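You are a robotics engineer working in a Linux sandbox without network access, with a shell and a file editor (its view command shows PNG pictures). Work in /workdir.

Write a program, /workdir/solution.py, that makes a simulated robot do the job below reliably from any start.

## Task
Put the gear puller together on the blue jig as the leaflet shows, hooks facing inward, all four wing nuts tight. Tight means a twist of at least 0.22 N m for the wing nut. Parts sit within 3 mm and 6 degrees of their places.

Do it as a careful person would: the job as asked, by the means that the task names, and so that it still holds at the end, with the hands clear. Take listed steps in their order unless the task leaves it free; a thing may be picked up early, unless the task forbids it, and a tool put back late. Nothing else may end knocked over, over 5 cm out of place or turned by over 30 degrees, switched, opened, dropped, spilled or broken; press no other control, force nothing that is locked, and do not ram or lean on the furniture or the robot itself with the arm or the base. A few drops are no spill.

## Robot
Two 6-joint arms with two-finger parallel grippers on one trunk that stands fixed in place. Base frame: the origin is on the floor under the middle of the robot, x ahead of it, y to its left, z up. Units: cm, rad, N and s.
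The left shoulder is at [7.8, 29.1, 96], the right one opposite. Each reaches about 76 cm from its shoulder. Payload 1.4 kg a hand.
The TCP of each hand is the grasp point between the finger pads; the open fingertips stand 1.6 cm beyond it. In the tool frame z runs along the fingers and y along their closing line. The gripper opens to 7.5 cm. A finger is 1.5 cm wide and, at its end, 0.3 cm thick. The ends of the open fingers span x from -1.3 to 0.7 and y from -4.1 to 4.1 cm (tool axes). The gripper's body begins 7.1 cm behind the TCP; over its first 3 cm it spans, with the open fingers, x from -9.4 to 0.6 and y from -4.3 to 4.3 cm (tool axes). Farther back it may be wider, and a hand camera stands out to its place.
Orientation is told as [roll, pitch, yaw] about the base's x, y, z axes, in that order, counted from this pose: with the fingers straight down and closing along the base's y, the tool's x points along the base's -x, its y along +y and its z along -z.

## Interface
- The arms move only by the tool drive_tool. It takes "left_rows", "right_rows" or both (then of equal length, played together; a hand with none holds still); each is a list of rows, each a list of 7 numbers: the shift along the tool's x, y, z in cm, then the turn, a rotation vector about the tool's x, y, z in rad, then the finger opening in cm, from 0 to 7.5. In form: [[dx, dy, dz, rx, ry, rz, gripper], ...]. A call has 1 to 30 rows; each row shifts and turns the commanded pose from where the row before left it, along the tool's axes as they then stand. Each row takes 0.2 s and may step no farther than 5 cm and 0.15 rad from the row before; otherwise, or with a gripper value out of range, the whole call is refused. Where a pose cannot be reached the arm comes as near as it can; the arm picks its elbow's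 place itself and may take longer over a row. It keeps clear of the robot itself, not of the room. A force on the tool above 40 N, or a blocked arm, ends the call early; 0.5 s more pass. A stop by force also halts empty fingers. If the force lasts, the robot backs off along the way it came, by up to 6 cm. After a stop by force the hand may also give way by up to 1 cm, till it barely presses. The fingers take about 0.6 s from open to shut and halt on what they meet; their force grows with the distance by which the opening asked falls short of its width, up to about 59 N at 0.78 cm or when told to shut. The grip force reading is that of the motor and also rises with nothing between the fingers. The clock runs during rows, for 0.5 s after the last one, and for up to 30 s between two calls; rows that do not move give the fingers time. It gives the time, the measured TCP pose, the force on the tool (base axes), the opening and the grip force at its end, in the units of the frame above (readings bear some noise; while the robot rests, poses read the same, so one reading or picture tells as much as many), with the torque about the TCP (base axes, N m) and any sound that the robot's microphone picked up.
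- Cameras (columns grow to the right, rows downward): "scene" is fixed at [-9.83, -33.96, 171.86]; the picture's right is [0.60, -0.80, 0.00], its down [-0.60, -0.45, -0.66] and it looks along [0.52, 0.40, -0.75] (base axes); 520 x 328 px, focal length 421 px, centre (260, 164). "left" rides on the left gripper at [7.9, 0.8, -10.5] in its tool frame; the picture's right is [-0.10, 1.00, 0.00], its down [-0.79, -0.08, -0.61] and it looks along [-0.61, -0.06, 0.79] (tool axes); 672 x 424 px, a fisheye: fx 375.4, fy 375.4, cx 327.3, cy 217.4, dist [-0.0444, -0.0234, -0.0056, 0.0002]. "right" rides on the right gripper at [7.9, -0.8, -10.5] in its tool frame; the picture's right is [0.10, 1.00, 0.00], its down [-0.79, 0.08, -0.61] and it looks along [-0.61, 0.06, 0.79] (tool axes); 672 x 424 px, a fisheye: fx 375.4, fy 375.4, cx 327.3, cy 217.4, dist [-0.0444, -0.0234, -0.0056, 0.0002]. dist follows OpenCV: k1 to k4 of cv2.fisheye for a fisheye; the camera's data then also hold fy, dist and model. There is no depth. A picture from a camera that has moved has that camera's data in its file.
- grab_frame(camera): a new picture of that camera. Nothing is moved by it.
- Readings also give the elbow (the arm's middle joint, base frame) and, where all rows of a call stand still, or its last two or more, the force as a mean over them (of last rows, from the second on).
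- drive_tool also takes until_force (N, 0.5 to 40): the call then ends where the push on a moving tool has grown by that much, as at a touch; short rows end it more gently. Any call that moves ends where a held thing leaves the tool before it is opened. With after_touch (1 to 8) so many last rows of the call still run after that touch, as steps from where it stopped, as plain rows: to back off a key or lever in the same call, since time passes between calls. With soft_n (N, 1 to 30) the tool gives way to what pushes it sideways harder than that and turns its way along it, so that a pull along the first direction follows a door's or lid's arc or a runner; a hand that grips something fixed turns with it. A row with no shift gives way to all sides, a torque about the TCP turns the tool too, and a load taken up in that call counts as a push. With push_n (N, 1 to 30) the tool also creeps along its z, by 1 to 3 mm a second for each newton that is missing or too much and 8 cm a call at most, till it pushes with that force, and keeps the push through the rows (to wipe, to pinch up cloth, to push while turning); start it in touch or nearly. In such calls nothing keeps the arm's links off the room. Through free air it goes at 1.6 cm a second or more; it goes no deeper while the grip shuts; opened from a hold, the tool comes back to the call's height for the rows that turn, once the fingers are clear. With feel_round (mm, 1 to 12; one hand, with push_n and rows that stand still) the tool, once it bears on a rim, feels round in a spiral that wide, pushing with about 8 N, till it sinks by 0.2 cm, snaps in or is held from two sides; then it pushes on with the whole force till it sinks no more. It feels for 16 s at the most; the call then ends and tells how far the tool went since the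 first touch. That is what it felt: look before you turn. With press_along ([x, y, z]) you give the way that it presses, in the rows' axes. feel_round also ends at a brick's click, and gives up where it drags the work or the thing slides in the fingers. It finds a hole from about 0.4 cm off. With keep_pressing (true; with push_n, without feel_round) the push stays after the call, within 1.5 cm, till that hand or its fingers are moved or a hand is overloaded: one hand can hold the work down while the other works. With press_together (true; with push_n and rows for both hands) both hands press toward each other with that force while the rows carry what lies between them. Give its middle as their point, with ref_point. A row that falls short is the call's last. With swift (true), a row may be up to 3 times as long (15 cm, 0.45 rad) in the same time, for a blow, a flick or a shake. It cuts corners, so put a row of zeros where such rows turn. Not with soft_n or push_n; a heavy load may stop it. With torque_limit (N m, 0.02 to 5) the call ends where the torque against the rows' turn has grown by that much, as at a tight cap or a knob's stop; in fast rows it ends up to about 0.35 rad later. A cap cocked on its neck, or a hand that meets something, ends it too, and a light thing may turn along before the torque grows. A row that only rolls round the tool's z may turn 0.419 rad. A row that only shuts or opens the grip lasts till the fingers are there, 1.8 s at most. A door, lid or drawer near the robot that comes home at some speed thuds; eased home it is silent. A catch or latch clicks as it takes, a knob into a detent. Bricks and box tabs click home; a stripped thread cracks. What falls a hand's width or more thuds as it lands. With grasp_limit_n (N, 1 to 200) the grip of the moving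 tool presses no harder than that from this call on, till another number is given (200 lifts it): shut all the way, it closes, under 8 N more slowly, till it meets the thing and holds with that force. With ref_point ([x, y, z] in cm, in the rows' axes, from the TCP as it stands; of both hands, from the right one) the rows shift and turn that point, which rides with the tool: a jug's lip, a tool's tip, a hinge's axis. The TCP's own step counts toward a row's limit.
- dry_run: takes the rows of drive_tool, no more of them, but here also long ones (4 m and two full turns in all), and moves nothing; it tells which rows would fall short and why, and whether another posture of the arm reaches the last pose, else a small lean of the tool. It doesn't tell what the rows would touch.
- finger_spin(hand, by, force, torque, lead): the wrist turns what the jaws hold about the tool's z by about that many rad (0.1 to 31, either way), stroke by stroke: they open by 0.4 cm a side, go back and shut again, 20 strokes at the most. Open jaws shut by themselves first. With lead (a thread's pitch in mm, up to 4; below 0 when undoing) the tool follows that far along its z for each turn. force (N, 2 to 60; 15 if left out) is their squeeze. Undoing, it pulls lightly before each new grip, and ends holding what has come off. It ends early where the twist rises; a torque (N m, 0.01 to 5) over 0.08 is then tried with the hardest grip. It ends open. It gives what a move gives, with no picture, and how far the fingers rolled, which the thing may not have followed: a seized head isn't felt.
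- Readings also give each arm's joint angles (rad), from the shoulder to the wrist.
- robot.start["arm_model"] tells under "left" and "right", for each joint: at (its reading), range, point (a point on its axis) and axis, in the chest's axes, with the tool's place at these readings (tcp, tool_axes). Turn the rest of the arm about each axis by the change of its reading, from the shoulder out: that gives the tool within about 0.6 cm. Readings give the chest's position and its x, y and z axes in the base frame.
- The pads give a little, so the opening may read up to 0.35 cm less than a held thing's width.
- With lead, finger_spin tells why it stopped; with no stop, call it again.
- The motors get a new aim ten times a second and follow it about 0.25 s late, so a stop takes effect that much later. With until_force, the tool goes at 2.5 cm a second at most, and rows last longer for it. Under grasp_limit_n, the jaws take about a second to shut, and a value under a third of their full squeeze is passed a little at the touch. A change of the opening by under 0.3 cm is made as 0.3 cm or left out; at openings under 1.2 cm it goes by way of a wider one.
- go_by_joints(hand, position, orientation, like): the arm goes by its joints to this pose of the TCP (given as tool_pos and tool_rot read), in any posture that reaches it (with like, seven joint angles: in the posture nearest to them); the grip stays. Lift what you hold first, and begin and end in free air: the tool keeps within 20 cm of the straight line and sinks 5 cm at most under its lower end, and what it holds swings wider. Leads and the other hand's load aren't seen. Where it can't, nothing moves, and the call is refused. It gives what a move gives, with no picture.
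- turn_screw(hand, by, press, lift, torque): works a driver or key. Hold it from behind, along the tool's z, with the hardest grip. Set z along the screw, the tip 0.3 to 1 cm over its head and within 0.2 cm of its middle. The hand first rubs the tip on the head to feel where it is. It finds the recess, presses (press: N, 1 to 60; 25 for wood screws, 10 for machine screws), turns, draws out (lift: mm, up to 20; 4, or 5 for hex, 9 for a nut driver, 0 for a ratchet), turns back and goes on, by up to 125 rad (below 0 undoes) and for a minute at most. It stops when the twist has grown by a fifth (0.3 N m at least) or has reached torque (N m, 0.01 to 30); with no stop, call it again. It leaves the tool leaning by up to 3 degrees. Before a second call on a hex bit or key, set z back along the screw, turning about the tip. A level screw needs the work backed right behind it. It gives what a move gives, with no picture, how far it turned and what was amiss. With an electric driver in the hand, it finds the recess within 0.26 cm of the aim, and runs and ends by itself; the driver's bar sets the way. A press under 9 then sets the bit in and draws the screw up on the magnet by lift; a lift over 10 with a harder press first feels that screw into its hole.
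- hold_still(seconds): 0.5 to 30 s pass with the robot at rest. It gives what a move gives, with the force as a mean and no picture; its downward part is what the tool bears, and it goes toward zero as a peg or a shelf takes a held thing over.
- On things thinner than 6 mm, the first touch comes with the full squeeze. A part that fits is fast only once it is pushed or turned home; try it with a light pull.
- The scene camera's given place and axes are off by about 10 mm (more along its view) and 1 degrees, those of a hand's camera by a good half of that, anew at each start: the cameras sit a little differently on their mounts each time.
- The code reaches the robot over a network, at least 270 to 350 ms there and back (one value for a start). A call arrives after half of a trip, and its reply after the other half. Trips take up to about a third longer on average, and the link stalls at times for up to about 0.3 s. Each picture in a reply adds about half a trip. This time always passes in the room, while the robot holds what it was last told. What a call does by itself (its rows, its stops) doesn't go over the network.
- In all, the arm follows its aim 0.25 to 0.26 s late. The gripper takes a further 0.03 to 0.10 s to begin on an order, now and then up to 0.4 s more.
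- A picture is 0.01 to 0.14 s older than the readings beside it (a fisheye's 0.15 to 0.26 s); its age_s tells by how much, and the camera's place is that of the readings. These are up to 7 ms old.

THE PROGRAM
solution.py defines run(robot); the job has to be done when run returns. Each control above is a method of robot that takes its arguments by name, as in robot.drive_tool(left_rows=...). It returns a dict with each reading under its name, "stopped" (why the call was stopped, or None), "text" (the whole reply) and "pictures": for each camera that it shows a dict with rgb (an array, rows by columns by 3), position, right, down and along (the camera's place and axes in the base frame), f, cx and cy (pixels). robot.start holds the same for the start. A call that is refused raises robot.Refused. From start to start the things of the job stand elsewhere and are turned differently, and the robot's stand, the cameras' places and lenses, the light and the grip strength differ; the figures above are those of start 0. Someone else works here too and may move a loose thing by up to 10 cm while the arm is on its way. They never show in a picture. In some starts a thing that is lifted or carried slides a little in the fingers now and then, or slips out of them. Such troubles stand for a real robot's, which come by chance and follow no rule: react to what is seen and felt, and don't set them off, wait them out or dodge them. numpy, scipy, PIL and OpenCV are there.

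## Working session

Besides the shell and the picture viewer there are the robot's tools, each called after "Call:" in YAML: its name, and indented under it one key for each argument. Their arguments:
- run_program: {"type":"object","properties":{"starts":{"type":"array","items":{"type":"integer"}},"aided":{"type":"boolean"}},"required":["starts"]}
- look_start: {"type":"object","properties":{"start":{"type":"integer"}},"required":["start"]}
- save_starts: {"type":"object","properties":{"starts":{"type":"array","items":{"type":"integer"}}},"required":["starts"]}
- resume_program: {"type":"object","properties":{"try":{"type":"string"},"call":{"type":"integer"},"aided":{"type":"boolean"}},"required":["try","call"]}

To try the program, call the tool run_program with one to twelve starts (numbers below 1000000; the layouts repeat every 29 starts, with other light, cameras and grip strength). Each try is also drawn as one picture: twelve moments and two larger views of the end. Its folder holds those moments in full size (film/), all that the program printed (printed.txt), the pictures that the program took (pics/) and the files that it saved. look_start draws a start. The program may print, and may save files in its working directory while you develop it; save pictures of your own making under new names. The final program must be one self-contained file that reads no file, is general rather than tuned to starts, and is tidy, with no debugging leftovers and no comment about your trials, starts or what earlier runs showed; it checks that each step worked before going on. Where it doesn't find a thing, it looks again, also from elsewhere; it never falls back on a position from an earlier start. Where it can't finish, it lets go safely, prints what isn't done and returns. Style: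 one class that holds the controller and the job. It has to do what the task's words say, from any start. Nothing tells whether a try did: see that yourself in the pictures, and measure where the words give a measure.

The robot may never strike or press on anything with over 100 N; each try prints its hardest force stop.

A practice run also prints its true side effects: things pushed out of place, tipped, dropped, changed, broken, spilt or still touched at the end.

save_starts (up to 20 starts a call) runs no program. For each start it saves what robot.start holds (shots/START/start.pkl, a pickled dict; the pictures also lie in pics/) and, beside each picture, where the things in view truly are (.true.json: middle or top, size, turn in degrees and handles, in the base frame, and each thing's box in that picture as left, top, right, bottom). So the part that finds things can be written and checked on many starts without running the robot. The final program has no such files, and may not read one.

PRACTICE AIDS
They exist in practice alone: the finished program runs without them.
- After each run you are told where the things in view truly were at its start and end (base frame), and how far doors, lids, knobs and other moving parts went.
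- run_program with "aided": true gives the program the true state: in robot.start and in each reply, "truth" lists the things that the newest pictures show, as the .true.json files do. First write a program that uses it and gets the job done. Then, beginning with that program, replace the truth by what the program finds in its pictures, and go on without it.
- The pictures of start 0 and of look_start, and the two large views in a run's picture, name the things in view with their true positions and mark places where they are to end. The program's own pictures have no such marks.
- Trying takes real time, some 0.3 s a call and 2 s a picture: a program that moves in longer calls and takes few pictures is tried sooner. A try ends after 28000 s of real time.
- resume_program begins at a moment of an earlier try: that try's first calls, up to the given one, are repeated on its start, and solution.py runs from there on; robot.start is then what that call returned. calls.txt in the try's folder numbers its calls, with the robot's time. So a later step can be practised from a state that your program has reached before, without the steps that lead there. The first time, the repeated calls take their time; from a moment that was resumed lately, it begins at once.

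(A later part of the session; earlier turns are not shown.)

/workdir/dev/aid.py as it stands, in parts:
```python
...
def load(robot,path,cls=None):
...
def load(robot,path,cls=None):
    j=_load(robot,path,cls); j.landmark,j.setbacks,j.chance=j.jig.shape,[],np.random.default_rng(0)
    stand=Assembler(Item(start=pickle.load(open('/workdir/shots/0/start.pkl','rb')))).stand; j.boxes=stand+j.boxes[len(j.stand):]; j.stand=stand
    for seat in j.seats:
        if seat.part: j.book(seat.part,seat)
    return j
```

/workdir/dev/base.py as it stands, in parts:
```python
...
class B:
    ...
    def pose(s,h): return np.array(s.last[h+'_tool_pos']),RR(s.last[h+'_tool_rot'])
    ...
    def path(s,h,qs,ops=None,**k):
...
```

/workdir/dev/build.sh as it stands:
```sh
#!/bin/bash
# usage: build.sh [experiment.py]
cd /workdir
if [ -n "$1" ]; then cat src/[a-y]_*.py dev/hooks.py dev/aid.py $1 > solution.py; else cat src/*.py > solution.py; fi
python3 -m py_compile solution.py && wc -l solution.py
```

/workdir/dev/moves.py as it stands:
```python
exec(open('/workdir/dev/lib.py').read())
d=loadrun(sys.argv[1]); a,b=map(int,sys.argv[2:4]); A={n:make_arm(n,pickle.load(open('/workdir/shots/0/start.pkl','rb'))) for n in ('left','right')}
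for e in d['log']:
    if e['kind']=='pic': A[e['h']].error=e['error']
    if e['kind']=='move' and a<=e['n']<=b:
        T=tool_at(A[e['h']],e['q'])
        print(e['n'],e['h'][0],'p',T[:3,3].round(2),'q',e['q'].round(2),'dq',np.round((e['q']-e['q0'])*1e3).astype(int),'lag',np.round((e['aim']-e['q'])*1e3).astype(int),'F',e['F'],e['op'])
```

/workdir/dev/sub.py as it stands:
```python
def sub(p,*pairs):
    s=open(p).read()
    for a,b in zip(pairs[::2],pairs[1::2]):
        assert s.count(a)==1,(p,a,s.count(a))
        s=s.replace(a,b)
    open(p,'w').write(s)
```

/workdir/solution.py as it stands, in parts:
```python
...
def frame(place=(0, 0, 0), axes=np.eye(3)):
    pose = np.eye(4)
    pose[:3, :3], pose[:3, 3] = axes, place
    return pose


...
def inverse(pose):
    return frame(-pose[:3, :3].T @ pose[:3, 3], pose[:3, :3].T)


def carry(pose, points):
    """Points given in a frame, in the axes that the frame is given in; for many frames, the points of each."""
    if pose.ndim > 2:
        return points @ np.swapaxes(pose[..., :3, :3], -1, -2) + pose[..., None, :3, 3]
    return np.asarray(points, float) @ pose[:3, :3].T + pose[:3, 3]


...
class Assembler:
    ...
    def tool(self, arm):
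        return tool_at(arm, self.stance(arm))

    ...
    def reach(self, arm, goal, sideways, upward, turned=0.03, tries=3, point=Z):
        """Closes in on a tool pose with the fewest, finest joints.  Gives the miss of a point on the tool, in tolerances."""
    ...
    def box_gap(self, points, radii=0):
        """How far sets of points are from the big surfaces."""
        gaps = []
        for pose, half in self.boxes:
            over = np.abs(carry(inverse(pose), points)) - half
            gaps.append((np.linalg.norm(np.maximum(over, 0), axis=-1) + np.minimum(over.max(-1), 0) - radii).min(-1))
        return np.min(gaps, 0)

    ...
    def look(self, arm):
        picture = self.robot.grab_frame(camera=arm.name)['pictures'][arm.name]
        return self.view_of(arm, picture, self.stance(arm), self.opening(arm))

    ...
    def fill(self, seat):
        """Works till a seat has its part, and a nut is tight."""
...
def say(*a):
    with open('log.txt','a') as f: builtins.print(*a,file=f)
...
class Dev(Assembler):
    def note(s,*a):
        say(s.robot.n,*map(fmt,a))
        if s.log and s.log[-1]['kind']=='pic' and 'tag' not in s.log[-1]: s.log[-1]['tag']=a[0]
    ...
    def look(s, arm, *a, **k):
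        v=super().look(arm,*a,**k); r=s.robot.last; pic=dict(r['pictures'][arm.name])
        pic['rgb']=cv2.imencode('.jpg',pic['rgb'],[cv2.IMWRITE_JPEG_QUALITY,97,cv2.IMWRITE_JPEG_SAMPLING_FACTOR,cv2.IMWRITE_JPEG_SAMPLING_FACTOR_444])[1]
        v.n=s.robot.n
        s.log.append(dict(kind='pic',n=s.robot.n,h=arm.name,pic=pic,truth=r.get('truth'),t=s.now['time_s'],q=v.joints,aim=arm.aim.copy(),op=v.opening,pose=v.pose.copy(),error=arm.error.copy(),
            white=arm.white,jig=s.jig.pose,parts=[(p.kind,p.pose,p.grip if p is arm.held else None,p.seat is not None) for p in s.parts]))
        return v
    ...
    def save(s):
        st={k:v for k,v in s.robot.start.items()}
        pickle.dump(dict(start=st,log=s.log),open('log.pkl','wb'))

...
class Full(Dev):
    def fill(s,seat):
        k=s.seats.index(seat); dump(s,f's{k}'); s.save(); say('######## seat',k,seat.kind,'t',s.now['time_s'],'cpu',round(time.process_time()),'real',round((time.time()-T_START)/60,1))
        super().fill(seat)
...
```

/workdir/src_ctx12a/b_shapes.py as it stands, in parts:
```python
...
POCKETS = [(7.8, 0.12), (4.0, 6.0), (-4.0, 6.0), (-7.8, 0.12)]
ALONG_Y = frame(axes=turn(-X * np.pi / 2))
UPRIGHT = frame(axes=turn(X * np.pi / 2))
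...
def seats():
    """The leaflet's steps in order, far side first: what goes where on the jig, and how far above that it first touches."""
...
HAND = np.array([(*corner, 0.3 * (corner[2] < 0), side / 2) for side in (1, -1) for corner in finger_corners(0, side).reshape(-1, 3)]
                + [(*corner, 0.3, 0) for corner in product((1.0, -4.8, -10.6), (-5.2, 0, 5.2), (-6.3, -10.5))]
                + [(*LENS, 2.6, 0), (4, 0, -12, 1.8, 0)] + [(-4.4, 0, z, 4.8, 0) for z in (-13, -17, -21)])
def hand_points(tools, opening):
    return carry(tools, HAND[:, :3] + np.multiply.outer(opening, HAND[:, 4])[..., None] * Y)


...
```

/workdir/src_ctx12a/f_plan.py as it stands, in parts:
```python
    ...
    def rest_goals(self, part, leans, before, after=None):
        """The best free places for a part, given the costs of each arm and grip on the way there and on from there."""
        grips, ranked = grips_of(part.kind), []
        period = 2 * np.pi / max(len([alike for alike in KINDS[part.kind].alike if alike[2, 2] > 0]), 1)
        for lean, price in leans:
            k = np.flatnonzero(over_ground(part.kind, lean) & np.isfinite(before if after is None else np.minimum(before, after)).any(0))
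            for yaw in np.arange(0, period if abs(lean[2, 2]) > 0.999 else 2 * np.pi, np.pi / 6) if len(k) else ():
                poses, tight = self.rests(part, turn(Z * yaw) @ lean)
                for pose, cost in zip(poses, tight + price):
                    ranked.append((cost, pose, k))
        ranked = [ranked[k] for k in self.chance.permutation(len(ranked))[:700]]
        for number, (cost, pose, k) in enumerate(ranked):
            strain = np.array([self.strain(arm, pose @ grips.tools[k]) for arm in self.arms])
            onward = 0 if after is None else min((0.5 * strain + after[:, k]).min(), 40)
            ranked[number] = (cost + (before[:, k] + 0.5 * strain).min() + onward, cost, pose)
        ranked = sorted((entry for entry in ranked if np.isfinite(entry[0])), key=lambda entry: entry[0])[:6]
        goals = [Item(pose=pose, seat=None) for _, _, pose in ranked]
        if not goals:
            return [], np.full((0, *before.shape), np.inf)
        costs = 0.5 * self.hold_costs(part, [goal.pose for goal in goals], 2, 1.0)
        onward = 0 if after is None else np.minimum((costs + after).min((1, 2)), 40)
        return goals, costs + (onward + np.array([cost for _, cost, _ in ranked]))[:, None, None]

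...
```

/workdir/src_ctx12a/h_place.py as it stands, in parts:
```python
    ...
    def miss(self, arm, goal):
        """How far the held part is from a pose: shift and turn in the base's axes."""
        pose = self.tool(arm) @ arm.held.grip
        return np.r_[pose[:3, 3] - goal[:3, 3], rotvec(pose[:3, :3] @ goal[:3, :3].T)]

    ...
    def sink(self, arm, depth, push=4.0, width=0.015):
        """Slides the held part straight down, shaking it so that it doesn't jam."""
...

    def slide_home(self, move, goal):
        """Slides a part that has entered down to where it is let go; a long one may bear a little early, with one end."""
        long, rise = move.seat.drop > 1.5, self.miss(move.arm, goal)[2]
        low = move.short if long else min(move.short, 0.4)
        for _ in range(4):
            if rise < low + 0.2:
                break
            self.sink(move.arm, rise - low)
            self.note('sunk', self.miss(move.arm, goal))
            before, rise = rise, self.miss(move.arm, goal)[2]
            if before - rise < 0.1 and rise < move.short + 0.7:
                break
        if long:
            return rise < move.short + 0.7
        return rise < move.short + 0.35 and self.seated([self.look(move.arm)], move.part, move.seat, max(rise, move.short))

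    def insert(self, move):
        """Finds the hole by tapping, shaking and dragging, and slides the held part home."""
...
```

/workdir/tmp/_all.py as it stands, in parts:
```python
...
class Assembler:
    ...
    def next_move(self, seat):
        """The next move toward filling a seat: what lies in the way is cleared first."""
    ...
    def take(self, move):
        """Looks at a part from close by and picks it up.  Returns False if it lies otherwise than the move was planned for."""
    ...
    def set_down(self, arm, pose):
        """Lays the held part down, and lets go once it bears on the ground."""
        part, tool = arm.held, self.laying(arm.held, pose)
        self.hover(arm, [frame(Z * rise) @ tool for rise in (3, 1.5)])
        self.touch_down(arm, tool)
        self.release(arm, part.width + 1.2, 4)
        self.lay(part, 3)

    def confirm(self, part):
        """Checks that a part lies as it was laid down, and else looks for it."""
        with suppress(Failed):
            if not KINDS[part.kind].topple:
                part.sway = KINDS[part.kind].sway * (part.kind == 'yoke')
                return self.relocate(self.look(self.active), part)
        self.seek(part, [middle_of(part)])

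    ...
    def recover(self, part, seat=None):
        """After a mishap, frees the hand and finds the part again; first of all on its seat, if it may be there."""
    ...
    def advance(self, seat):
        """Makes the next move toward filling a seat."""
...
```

```bash
cd /workdir; cp -r src src_ctx13_before; cat dev/aid.py; cat > tmp/ed.py <<'E'
import sys; sys.path.insert(0,'dev')
from sub import sub
sub('src/f_plan.py', "min((0.5 * strain + after[:, k]).min(), 40)", "min((0.5 * strain + after[:, k]).min(), 90)",
    "np.minimum((costs + after).min((1, 2)), 40)", "np.minimum((costs + after).min((1, 2)), 90)")
sub('src/b_shapes.py', "ALONG_Y = ", "SHANK = np.array([0.17, -10, 0])    # where a jaw lies between its guide pins, from its hole\nALONG_Y = ")
sub('src/h_place.py', '''    def slide_home(self, move, goal):''', '''    def thread_shank(self, move, goal):
        """Lifts a jaw's shank off a guide pin, if it has come down on one, and lowers it between the pins."""
        arm, shank = move.arm, carry(move.part.grip, SHANK)
        for across in (0.08, 0.18, -0.1):
            self.note('shank', carry(self.tool(arm), shank) - carry(goal, SHANK))
            if (carry(self.tool(arm), shank) - carry(goal, SHANK))[2] < max(0.42, move.short + 0.2):
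                return
            self.reach(arm, frame(1.1 * Z + across * self.jig.pose[:3, 0]) @ goal @ inverse(move.part.grip), 0.08, 0.2, 0.03, 3, shank)
            self.note('steered', carry(self.tool(arm), shank) - carry(goal, SHANK))
            self.sink(arm, 1.1 - move.short)

    def slide_home(self, move, goal):''',
'''        if long:
            return rise < move.short + 0.7
''','''        if move.part.kind == 'jaw' and rise < 1.2:
            self.thread_shank(move, goal)
        if long:
            return self.miss(move.arm, goal)[2] < move.short + 0.7
''')
E
python3 tmp/ed.py
cat > dev/e14.py <<'E'
LIMIT=12
def run(robot):
    j=load(robot,'/workdir/runs/040_start153/state_s7.pkl'); j.robot.n=381
    try:
        shut=j.shut
        def shut2(arm,part,width,force):
            if width<1:
                v=j.look(arm); j.note('preshut', j.now[arm.name+'_ft_force'], j.box_gap(hand_points(j.tool(arm),1)[HAND[:,3]==0]))
                try: shut(arm,part,width,force)
                finally: j.look(arm); j.note('postshut')
            else: shut(arm,part,width,force)
        j.shut=shut2
        j.fill(j.seats[7])
        say('END',j.now['time_s'])
    except Exception: say(traceback.format_exc()); print('crashed')
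    finally: j.save()
E
cp solution.py solution_fallback_040.py; dev/build.sh dev/e14.py; sed -n 378,386p runs/040_start153/calls.txt | cut -c1-100; grep -n '#### seat 7' runs/040_start153/log.txt
```

```text
def dump(j,name):
    """the job's state, for resume_program"""
    idx=lambda L,x: None if x is None else next(k for k,y in enumerate(L) if y is x)
    d=dict(arms=[{k:v for k,v in vars(a).items() if k!='held'} for a in j.arms],held=[idx(j.parts,a.held) for a in j.arms],active=idx(j.arms,j.active),
      fixtures=[f.pose for f in j.fixtures],boxes=j.boxes,stand=j.stand,leaflet=j.leaflet,top=j.top,heights=None if j.heights is None else j.heights.astype(np.float32),
      parts=[{**{k:v for k,v in vars(p).items() if k!='shape'},'seat':idx(j.seats,p.seat)} for p in j.parts],tight=[s.tight for s in j.seats],n=j.robot.n)
    pickle.dump(d,open(f'state_{name}.pkl','wb')); say('STATE',name,j.robot.n)
def load(robot,path,cls=None):
    d=pickle.load(open(path,'rb')); j=(cls or Dev).__new__(cls or Dev)
    j.robot=Spy(robot); j.robot.n=d['n']; j.now=robot.start; j.log=[]; j.t0=time.time()
    j.arms=[Item(**a,held=None) for a in d['arms']]; j.active=None if d['active'] is None else j.arms[d['active']]
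    j.jig=Item(kind='jig',shape=jig_shape(),pose=d['fixtures'][0]); j.seats=seats(); j.sightings=[]
    for k in ('boxes','stand','leaflet','top','heights'): setattr(j,k,d[k])
    j.fixtures=[j.jig]+[Item(kind=k,shape=s,pose=p) for (k,s),p in zip(BOARDS.items(),d['fixtures'][1:])]
    j.parts=[Item(**p,shape=KINDS[p['kind']].shape) for p in d['parts']]
    for p in j.parts:
        if p.seat is not None: p.seat=j.seats[p.seat]; p.seat.part=p
    for s,t in zip(j.seats,d['tight']): s.tight=t
    for a,h in zip(j.arms,d['held']): a.held=None if h is None else j.parts[h]
    return j
_load=load
def load(robot,path,cls=None):
    j=_load(robot,path,cls); j.landmark,j.setbacks,j.chance=j.jig.shape,[],np.random.default_rng(0)
    stand=Assembler(Item(start=pickle.load(open('/workdir/shots/0/start.pkl','rb')))).stand; j.boxes=stand+j.boxes[len(j.stand):]; j.stand=stand
    for seat in j.seats:
        if seat.part: j.book(seat.part,seat)
    return j
2284 solution.py
378 703.7 s drive_tool
379 706.6 s drive_tool
380 708.3 s drive_tool
381 709.9 s drive_tool
382 710.3 s grab_frame
383 716.0 s drive_tool
384 717.1 s go_by_joints
385 717.6 s grab_frame
386 719.6 s drive_tool
244:######## seat 7 jaw t 709.9 cpu 65 real 15.0
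```

Call:
resume_program:
  try: "040_start153"
  call: 381

```text
start 153: the program ran to its end; ended at 789 s after 46 calls; force stops 0; side effects: none; picture: runs/041_start153/film.png
truly, at the start (base frame, cm): puller yoke middle [54.9, 29.6, 76.7], turned 95.0 degrees; puller jaw middle [46.3, 48.5, 75.5], turned -179.0 degrees; puller jaw middle [75.2, 44.0, 75.3], turned 98.0 degrees; link bolt middle [54.7, 14.8, 77.0], turned -121.0 degrees; puller link middle [65.3, -7.0, 75.9], turned 0.0 degrees; brass washer middle [49.7, -7.1, 75.8], turned -90.0 degrees; link bolt middle [38.8, 11.5, 76.0], turned -177.0 degrees; puller link middle [65.3, -12.8, 75.9], turned 0.0 degrees; brass washer middle [49.7, -12.9, 75.8], turned -90.0 degrees; link bolt middle [63.0, -34.9, 76.0], turned 89.0 degrees; puller link middle [65.4, -18.6, 75.9], turned 0.0 degrees; brass washer middle [49.8, -18.7, 75.8], turned -90.0 degrees; link bolt middle [44.2, -1.0, 74.7], turned 114.0 degrees; puller link middle [65.4, -24.4, 75.9], turned 0.0 degrees; brass washer middle [49.8, -24.5, 75.8], turned -90.0 degrees; wing nut middle [40.0, 7.2, 75.1], turned -176.0 degrees
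truly, at the end (base frame, cm): puller yoke middle [56.9, 17.9, 77.4], turned 0.0 degrees; puller jaw middle [46.2, 48.5, 75.5], turned -180.0 degrees; puller jaw middle [64.1, 10.2, 77.4], turned -1.0 degrees; link bolt middle [64.8, 15.1, 77.6], turned -120.0 degrees; puller link middle [65.3, -7.0, 75.9], turned 0.0 degrees; brass washer middle [49.7, -7.1, 75.8], turned -90.0 degrees; link bolt middle [61.0, 21.0, 77.6], turned 180.0 degrees; puller link middle [51.0, 18.0, 76.5], turned 57.0 degrees; brass washer middle [49.7, -12.9, 75.8], turned -90.0 degrees; link bolt middle [53.0, 21.0, 77.6], turned 120.0 degrees; puller link middle [65.4, -18.6, 75.9], turned 0.0 degrees; brass washer middle [49.8, -18.7, 75.8], turned -90.0 degrees; link bolt middle [49.2, 15.1, 77.6], turned 60.0 degrees; puller link middle [62.8, 18.1, 76.5], turned -57.0 degrees; brass washer middle [49.8, -24.5, 75.8], turned -90.0 degrees; wing nut middle [40.0, 7.2, 75.1], turned -176.0 degrees
```

```bash
cd /workdir; cat runs/041_start153/log.txt | cut -c1-170
```

```text
381 === move jaw jaw left False 34.66 [69.7, 44.0, 75.9] 45.33 2.59 709.90
384 refit jaw 0.82 [ -0.0  -2.9   0.8 | -0.4   0.1   0.2]
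391 reach [  0.2   1.9   2.2 |  0.2  -0.1  -0.7]
392 shut 2.59 2.53 58.60
394 held jaw 0.74 [  0.2   0.3   0.7 | -0.1   0.3  -0.6] 2.53
401 refit jaw 0.79 [  1.3  -1.0   1.3 | -0.4  -0.1   0.2]
401 === move jaw jaw left True 17.84 [51.7, 53.8, 75.5] 45.00 0.85 746.00
404 refit jaw 0.91 [  0.7   2.9   1.0 |  0.1  -0.3   1.1]
410 reach [ -2.2   1.3  -0.4 | -0.0  -0.5  -0.6]
411 preshut [-4.6, -1.5, 4.5] 0.38
412 shut 0.85 0.81 59.00
413 postshut
415 held jaw 0.80 [  7.0  -4.7 -25.6 |-11.4   3.4  -2.4] 0.77
419 held jaw 0.79 [  2.8  -0.5  -4.2 | -1.8   0.8  -1.6] 0.77
419 jig 0.77 [ -1.0  -0.2   2.5]
422 aimed [ -0.6  -0.2  32.9 | -0.5  -0.1  -0.2]
423 tap [ -4.0  -0.8   9.0 | -0.4   1.5  -0.4]
424 sunk [ -0.5  -1.6  -3.9 | -2.0   0.3   0.7]
424 shank [  0.7  -1.6  -0.4]
427 jig 0.75 [ -0.2  -0.4   4.1]
427 seat jaw 0.85 [  0.1  -0.5   0.0 |  0.1  -1.0   0.4] else (0.51, array([-0.01, -0.05,  0.47,  0.  ,  0.07, -0.01]))
427 verdict 0.85 [  0.1  -0.5   0.0 |  0.1  -1.0   0.4]
END 788.3
```

```bash
cd /workdir; python3 dev/pic.py 041_start153:411,413 230 3 ; cp tmp/a.png tmp/b.png;  python3 dev/pic.py 041_start153:411,413 230 3 all; python3 -c "
import cv2,numpy as np
cv2.imwrite('tmp/a.png',np.vstack([cv2.imread('tmp/b.png'),cv2.imread('tmp/a.png')]))"; python3 dev/moves.py 041_start153 403 413; python3 dev/moves.py 040_start153 416 424;  python3 dev/moves.py 040_start153 532 540
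```

```text
405 l p [60.15 44.52 78.43] q [-0.14  0.95  1.35  0.22  2.13  0.56] dq [-36  80 -47 -35  -1 -19] lag [ -4  37 -32 -19   2 -13] F [-5.5, -1.4, 1.3] 2.62
406 l p [60.61 44.18 78.69] q [-0.13  0.95  1.35  0.21  2.12  0.56] dq [  4  -3  -1 -12 -11   4] lag [ -1  -5  -3 -22 -20  -2] F [3.2, -0.2, -0.2] 2.62
407 l p [61.37 45.67 76.72] q [-0.16  1.03  1.27  0.2   2.11  0.54] dq [-26  84 -82  -2 -10 -26] lag [ -8  34 -33  28 -16 -16] F [-5.6, -1.9, 1.4] 2.62
408 l p [61.51 45.73 76.94] q [-0.16  1.03  1.27  0.2   2.12  0.54] dq [ 2 -2  0 -5  8  1] lag [  1  -5  -4 -31  24   1] F [-0.7, -0.5, 0.2] 2.62
409 l p [61.55 45.71 76.95] q [-0.16  1.03  1.27  0.2   2.12  0.55] dq [0 0 0 0 0 9] lag [ -1  -5  -4 -29  -2  17] F [-3.4, 0.0, 0.5] 2.62
410 l p [61.45 45.71 76.67] q [-0.16  1.04  1.27  0.2   2.12  0.55] dq [ 0  5  0  0 -1 -2] lag [ 2 47  4 21 -9  2] F [-4.6, -1.5, 4.5] 2.62
412 l p [61.49 45.84 76.9 ] q [-0.16  1.03  1.27  0.2   2.12  0.54] dq [-2 -3 -2  2  1 -1] lag [-1 -4 -3 -5  1  2] F [0.8, -0.9, -0.7] 0.81
418 l p [60.24 44.77 78.28] q [-0.14  0.95  1.36  0.2   2.12  0.53] dq [-28  91 -54 -27   0 -15] lag [ -7  31 -27 -21   0 -19] F [-4.6, -0.2, 1.3] 2.62
419 l p [62.01 46.19 77.32] q [-0.17  1.03  1.25  0.19  2.1   0.51] dq [ -23   80 -105   -7  -17  -23] lag [ -9  27  -4 -25 -21 -19] F [-6.3, -2.2, 0.5] 2.62
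420 l p [61.49 45.98 77.27] q [-0.16  1.03  1.25  0.23  2.11  0.52] dq [ 4 -2 -7 41 10 14] lag [-1 -4 -4 17 21 14] F [-3.2, -0.2, -0.1] 2.62
421 l p [61.7  45.99 77.34] q [-0.17  1.03  1.24  0.23  2.08  0.51] dq [ -6   0  -5  -2 -26 -14] lag [-11  -3  -6   3 -20 -15] F [-2.0, -1.0, 0.2] 2.62
422 l p [61.66 46.   77.  ] q [-0.16  1.04  1.24  0.23  2.1   0.52] dq [ 5 11 -5  0 21 16] lag [-2 31 -5  2 21 13] F [-7.3, -0.5, 3.0] 2.62
423 l p [61.7  45.9  76.92] q [-0.16  1.05  1.23  0.24  2.1   0.53] dq [ 2  5 -9  9  0  1] lag [  1  51   7  13 -13  -2] F [-5.3, -1.0, 6.2] 2.64
424 l p [61.77 45.9  77.1 ] q [-0.16  1.04  1.23  0.24  2.1   0.52] dq [ 0 -3  0  0 -2 -1] lag [ -1  -2 -11   1   5   1] F [2.9, 0.0, -0.2] 0.0
534 l p [37.02 12.21 77.49] q [ 0.64  0.38  2.44 -0.34  1.89  0.31] dq [  -9  145  -39 -101   11   -2] lag [-12  16 -10 -33  16   8] F [-3.0, 2.0, 1.7] 2.62
535 l p [37.11 12.24 77.57] q [ 0.64  0.38  2.44 -0.34  1.9   0.31] dq [ 2 -1  0 -2  8 -1] lag [ 1 -3 -3  1 20  0] F [0.7, 0.7, 0.1] 2.62
536 l p [37.02 12.21 77.51] q [ 0.64  0.38  2.44 -0.33  1.9   0.32] dq [ 0  1 -1  5 -1 12] lag [-1 -3 -2 27 -2 17] F [-1.2, 1.3, -0.5] 2.62
537 l p [38.79 11.89 76.1 ] q [ 0.61  0.47  2.4  -0.4   1.87  0.29] dq [-28  93 -48 -68 -27 -37] lag [-11  23 -11 -34 -23 -13] F [-4.0, 1.4, 3.0] 2.62
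538 l p [38.78 11.89 76.15] q [ 0.61  0.47  2.39 -0.4   1.88  0.3 ] dq [ 2 -2 -1  4  6 11] lag [ 1 -2 -2 28 24 18] F [-0.1, 1.1, 0.4] 2.6
539 l p [38.69 11.86 75.99] q [ 0.61  0.47  2.4  -0.4   1.88  0.3 ] dq [ 0  5  0 -2 -4  0] lag [-1 43  2 21 -4 -1] F [-4.7, 1.0, 9.3] 2.62
540 l p [38.75 11.97 76.11] q [ 0.61  0.47  2.39 -0.39  1.88  0.3 ] dq [-1 -4 -1  5  4 -2] lag [ 3  0 -3 -8 -3  2] F [-1.1, 0.5, -0.4] 0.0
```

View /workdir/tmp/a.png

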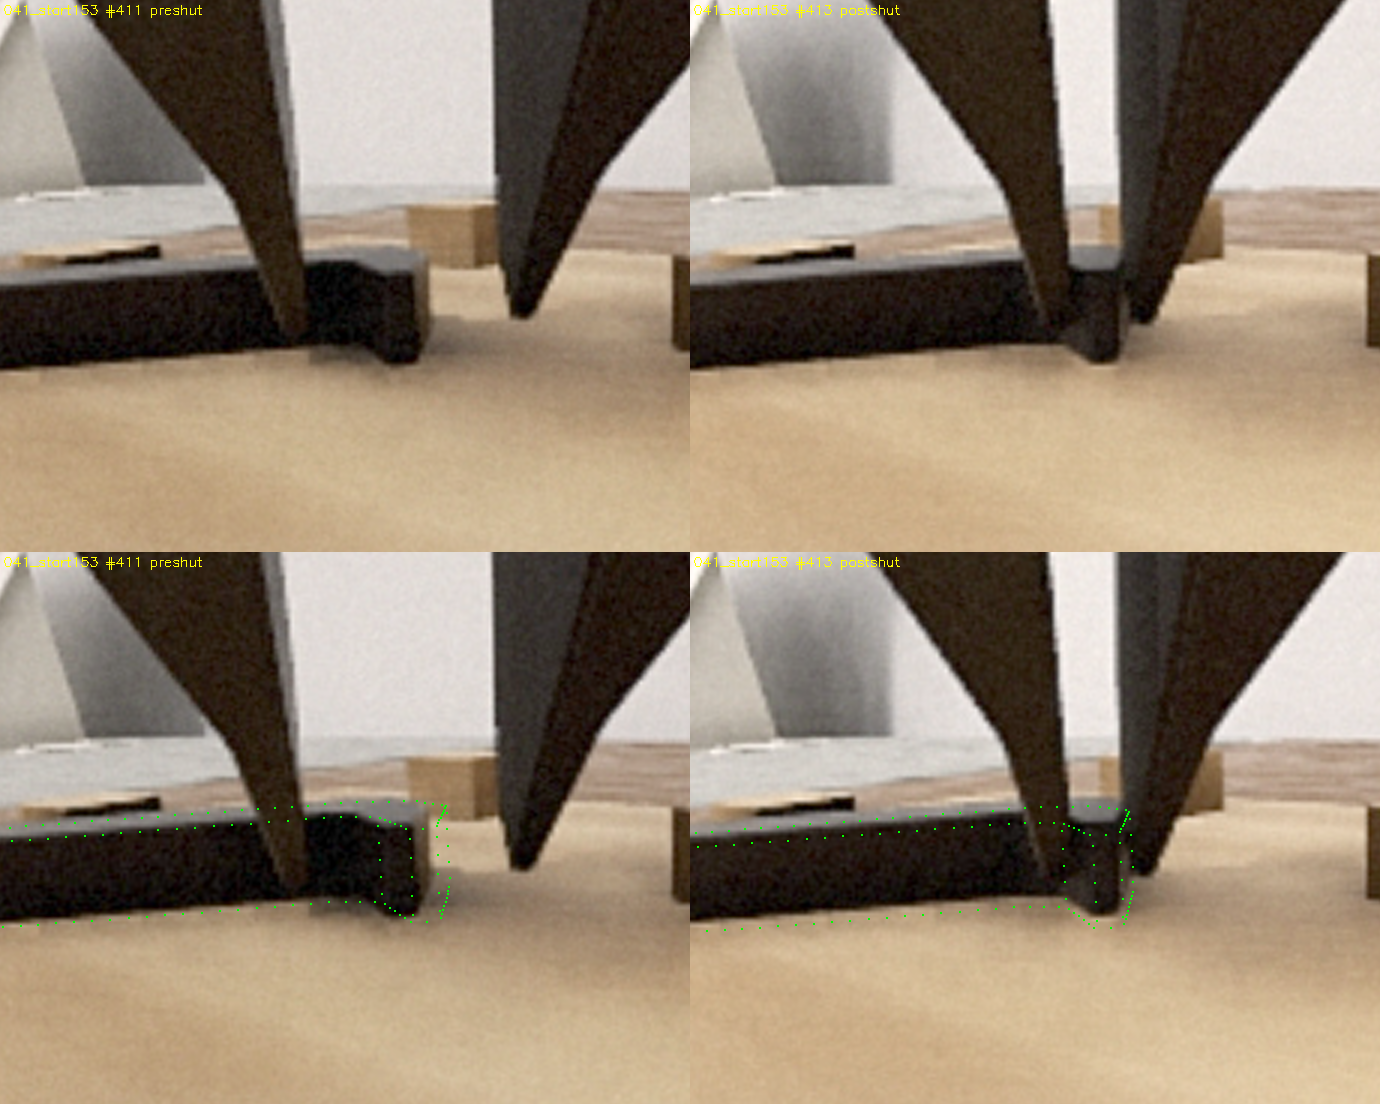

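```bash
cd /workdir; cat > dev/e14.py <<'E'
LIMIT=12
def run(robot):
    j=load(robot,'/workdir/runs/040_start153/state_s7.pkl'); j.robot.n=381
    try:
        shut=j.shut
        def shut2(arm,part,width,force):
            if width<1:
                j.note('preshut', j.now[arm.name+'_ft_force'], j.box_gap(hand_points(j.tool(arm),1)[HAND[:,3]==0]))
            shut(arm,part,width,force)
        j.shut=shut2
        seat=j.seats[7]
        j.advance(seat)
        for off in (0.3,0.3,0.45,0.0,0.2,0.3):
            j.setbacks=[]
            move=j.next_move(seat); part=move.part
            say('#### off',off,move.width,move.cost,part.pose[:3,3],np.degrees(np.arcsin(-(part.pose @ move.tool)[2, 0])))
            move.tool=frame((-off,0,0))@move.tool
            try:
                if not j.take(move): j.take(move)
                home=part.pose.copy()
                j.set_down(move.arm,home); j.confirm(part)
            except Failed as e:
                say('!! trouble',e); j.recover(part)
        say('END',j.now['time_s'])
    except Exception: say(traceback.format_exc()); print('crashed')
    finally: j.save()
E
dev/build.sh dev/e14.py
```

```text
2294 solution.py
```

Call:
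resume_program:
  try: "040_start153"
  call: 381

```text
start 153: the program ran to its end; ended at 927 s after 136 calls; force stops 0; side effects: none; picture: runs/042_start153/film.png
truly, at the start (base frame, cm): puller yoke middle [54.9, 29.6, 76.7], turned 95.0 degrees; puller jaw middle [46.3, 48.5, 75.5], turned -179.0 degrees; puller jaw middle [75.2, 44.0, 75.3], turned 98.0 degrees; link bolt middle [54.7, 14.8, 77.0], turned -121.0 degrees; puller link middle [65.3, -7.0, 75.9], turned 0.0 degrees; brass washer middle [49.7, -7.1, 75.8], turned -90.0 degrees; link bolt middle [38.8, 11.5, 76.0], turned -177.0 degrees; puller link middle [65.3, -12.8, 75.9], turned 0.0 degrees; brass washer middle [49.7, -12.9, 75.8], turned -90.0 degrees; link bolt middle [63.0, -34.9, 76.0], turned 89.0 degrees; puller link middle [65.4, -18.6, 75.9], turned 0.0 degrees; brass washer middle [49.8, -18.7, 75.8], turned -90.0 degrees; link bolt middle [44.2, -1.0, 74.7], turned 114.0 degrees; puller link middle [65.4, -24.4, 75.9], turned 0.0 degrees; brass washer middle [49.8, -24.5, 75.8], turned -90.0 degrees; wing nut middle [40.0, 7.2, 75.1], turned -176.0 degrees
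truly, at the end (base frame, cm): puller yoke middle [56.9, 17.9, 77.4], turned 0.0 degrees; puller jaw middle [46.3, 48.5, 75.5], turned -179.0 degrees; puller jaw middle [56.6, 51.5, 75.5], turned 49.0 degrees; link bolt middle [64.8, 15.1, 77.6], turned -120.0 degrees; puller link middle [65.3, -7.0, 75.9], turned 0.0 degrees; brass washer middle [49.7, -7.1, 75.8], turned -90.0 degrees; link bolt middle [61.0, 21.0, 77.6], turned 180.0 degrees; puller link middle [51.0, 18.0, 76.5], turned 57.0 degrees; brass washer middle [49.7, -12.9, 75.8], turned -90.0 degrees; link bolt middle [53.0, 21.0, 77.6], turned 120.0 degrees; puller link middle [65.4, -18.6, 75.9], turned 0.0 degrees; brass washer middle [49.8, -18.7, 75.8], turned -90.0 degrees; link bolt middle [49.2, 15.1, 77.6], turned 60.0 degrees; puller link middle [62.8, 18.1, 76.5], turned -57.0 degrees; brass washer middle [49.8, -24.5, 75.8], turned -90.0 degrees; wing nut middle [40.0, 7.2, 75.1], turned -176.0 degrees
```

```bash
cd /workdir; grep -v -E 'identify|review| jig |slot' runs/042_start153/log.txt | cut -c1-170
```

```text
381 === move jaw jaw left False 34.66 [69.7, 44.0, 75.9] 45.33 2.59 709.90
384 refit jaw 0.83 [  0.0  -2.8   0.8 | -0.4   0.2   0.2]
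391 reach [  0.2   1.5   1.5 |  0.6   0.1  -0.3]
392 shut 2.59 2.53 59.50
394 held jaw 0.76 [  0.2   0.8   0.2 |  0.0  -0.1   0.1] 2.53
402 refit jaw 0.80 [  0.1  -3.7   1.6 | -0.4   0.0  -0.4]
#### off 0.3 0.85 17.837063657752214 [51.77 53.8  75.48] 45.00000031928989
405 refit jaw 0.92 [  1.0   3.9   1.0 |  0.0  -0.2   1.1]
409 reach [ -0.2   1.1   0.7 |  0.3   0.1   0.1]
409 preshut [-1.8, -0.1, 4.1] 0.17
410 shut 0.85 0.79 58.90
412 held jaw 0.81 [ -2.0  -1.1 -12.7 | -5.9   6.8   0.2] 0.79
421 refit jaw 0.90 [  1.0   0.0   2.3 |  0.2  -0.8   1.7]
#### off 0.3 0.85 17.95226658486207 [51.74 54.19 75.48] 45.00002790600423
424 refit jaw 0.92 [ -0.1  -0.6   2.0 |  0.1  -0.5  -0.3]
427 reach [ -2.5  -0.1   0.6 |  0.3  -0.1  -0.1]
427 preshut [-1.7, -1.3, 3.6] 0.42
428 shut 0.85 0.81 58.70
430 held jaw 0.80 [  3.2  -4.4 -27.3 |-11.6   3.6  -1.6] 0.79
437 refit jaw 0.83 [  8.0   2.6   0.9 | -0.1  -1.3  -2.2]
#### off 0.45 0.85 18.109844684053016 [52.11 54.89 75.48] 45.0001117113823
440 refit jaw 0.90 [ -3.6  -3.4   2.5 |  0.2  -0.5   0.7]
445 reach [ -0.3   1.5   2.4 |  0.3  -0.1   0.1]
445 preshut [-4.0, -0.8, 4.0] 0.15
446 shut 0.85 0.79 58.90
448 held jaw 0.82 [ -3.0  -0.8 -13.1 | -5.8   6.5   0.4] 0.79
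456 refit jaw 0.83 [  3.4   2.2   1.1 | -0.1  -1.3   0.7]
#### off 0.0 0.85 18.07324180020712 [52.13 54.66 75.48] 45.000110526890694
459 refit jaw 0.91 [ -3.3  -3.1   2.6 |  0.1  -0.5   0.2]
465 reach [ -4.1   1.6  -1.1 | -0.5  -0.6   0.1]
465 preshut [-2.3, -1.7, 3.7] 0.72
466 shut 0.85 0.81 59.50
468 held jaw 0.81 [  4.1  -4.8 -29.4 |-12.3   3.5  -1.4] 0.79
478 refit jaw 0.87 [  2.1  -3.3   2.2 |  0.1  -0.9  -1.8]
#### off 0.2 0.85 17.948406834016225 [52.59 54.29 75.48] 45.00003701386656
481 refit jaw 0.84 [  3.9   5.2   1.5 | -0.2  -0.7  -0.6]
485 reach [ -2.3   0.8  -1.6 | -0.9  -0.2   0.1]
485 preshut [-3.7, -0.7, 4.9] 0.55
486 shut 0.85 0.75 59.50
488 held jaw 0.72 [  0.8  -4.8 -29.4 |-12.3   4.0  -0.0] 0.73
498 refit jaw 0.80 [  5.3   2.5   0.6 | -0.3  -1.3 -10.4]
#### off 0.3 0.85 18.129074194965433 [52.81 55.69 75.48] 40.00012836593708
501 refit jaw 0.89 [ -3.0  -2.8   2.3 |  0.3  -0.5   0.6]
507 reach [  1.1  -0.1   0.4 | -1.0   0.0   0.1]
507 preshut [-3.0, -0.8, 4.4] 0.14
508 shut 0.85 0.79 59.00
510 held jaw 0.88 [ -5.1  -0.9 -12.0 | -5.5   2.8   1.7] 0.79
517 refit jaw 0.86 [  1.1  -1.3   2.3 |  0.3  -0.8   0.9]
END 926.0
```

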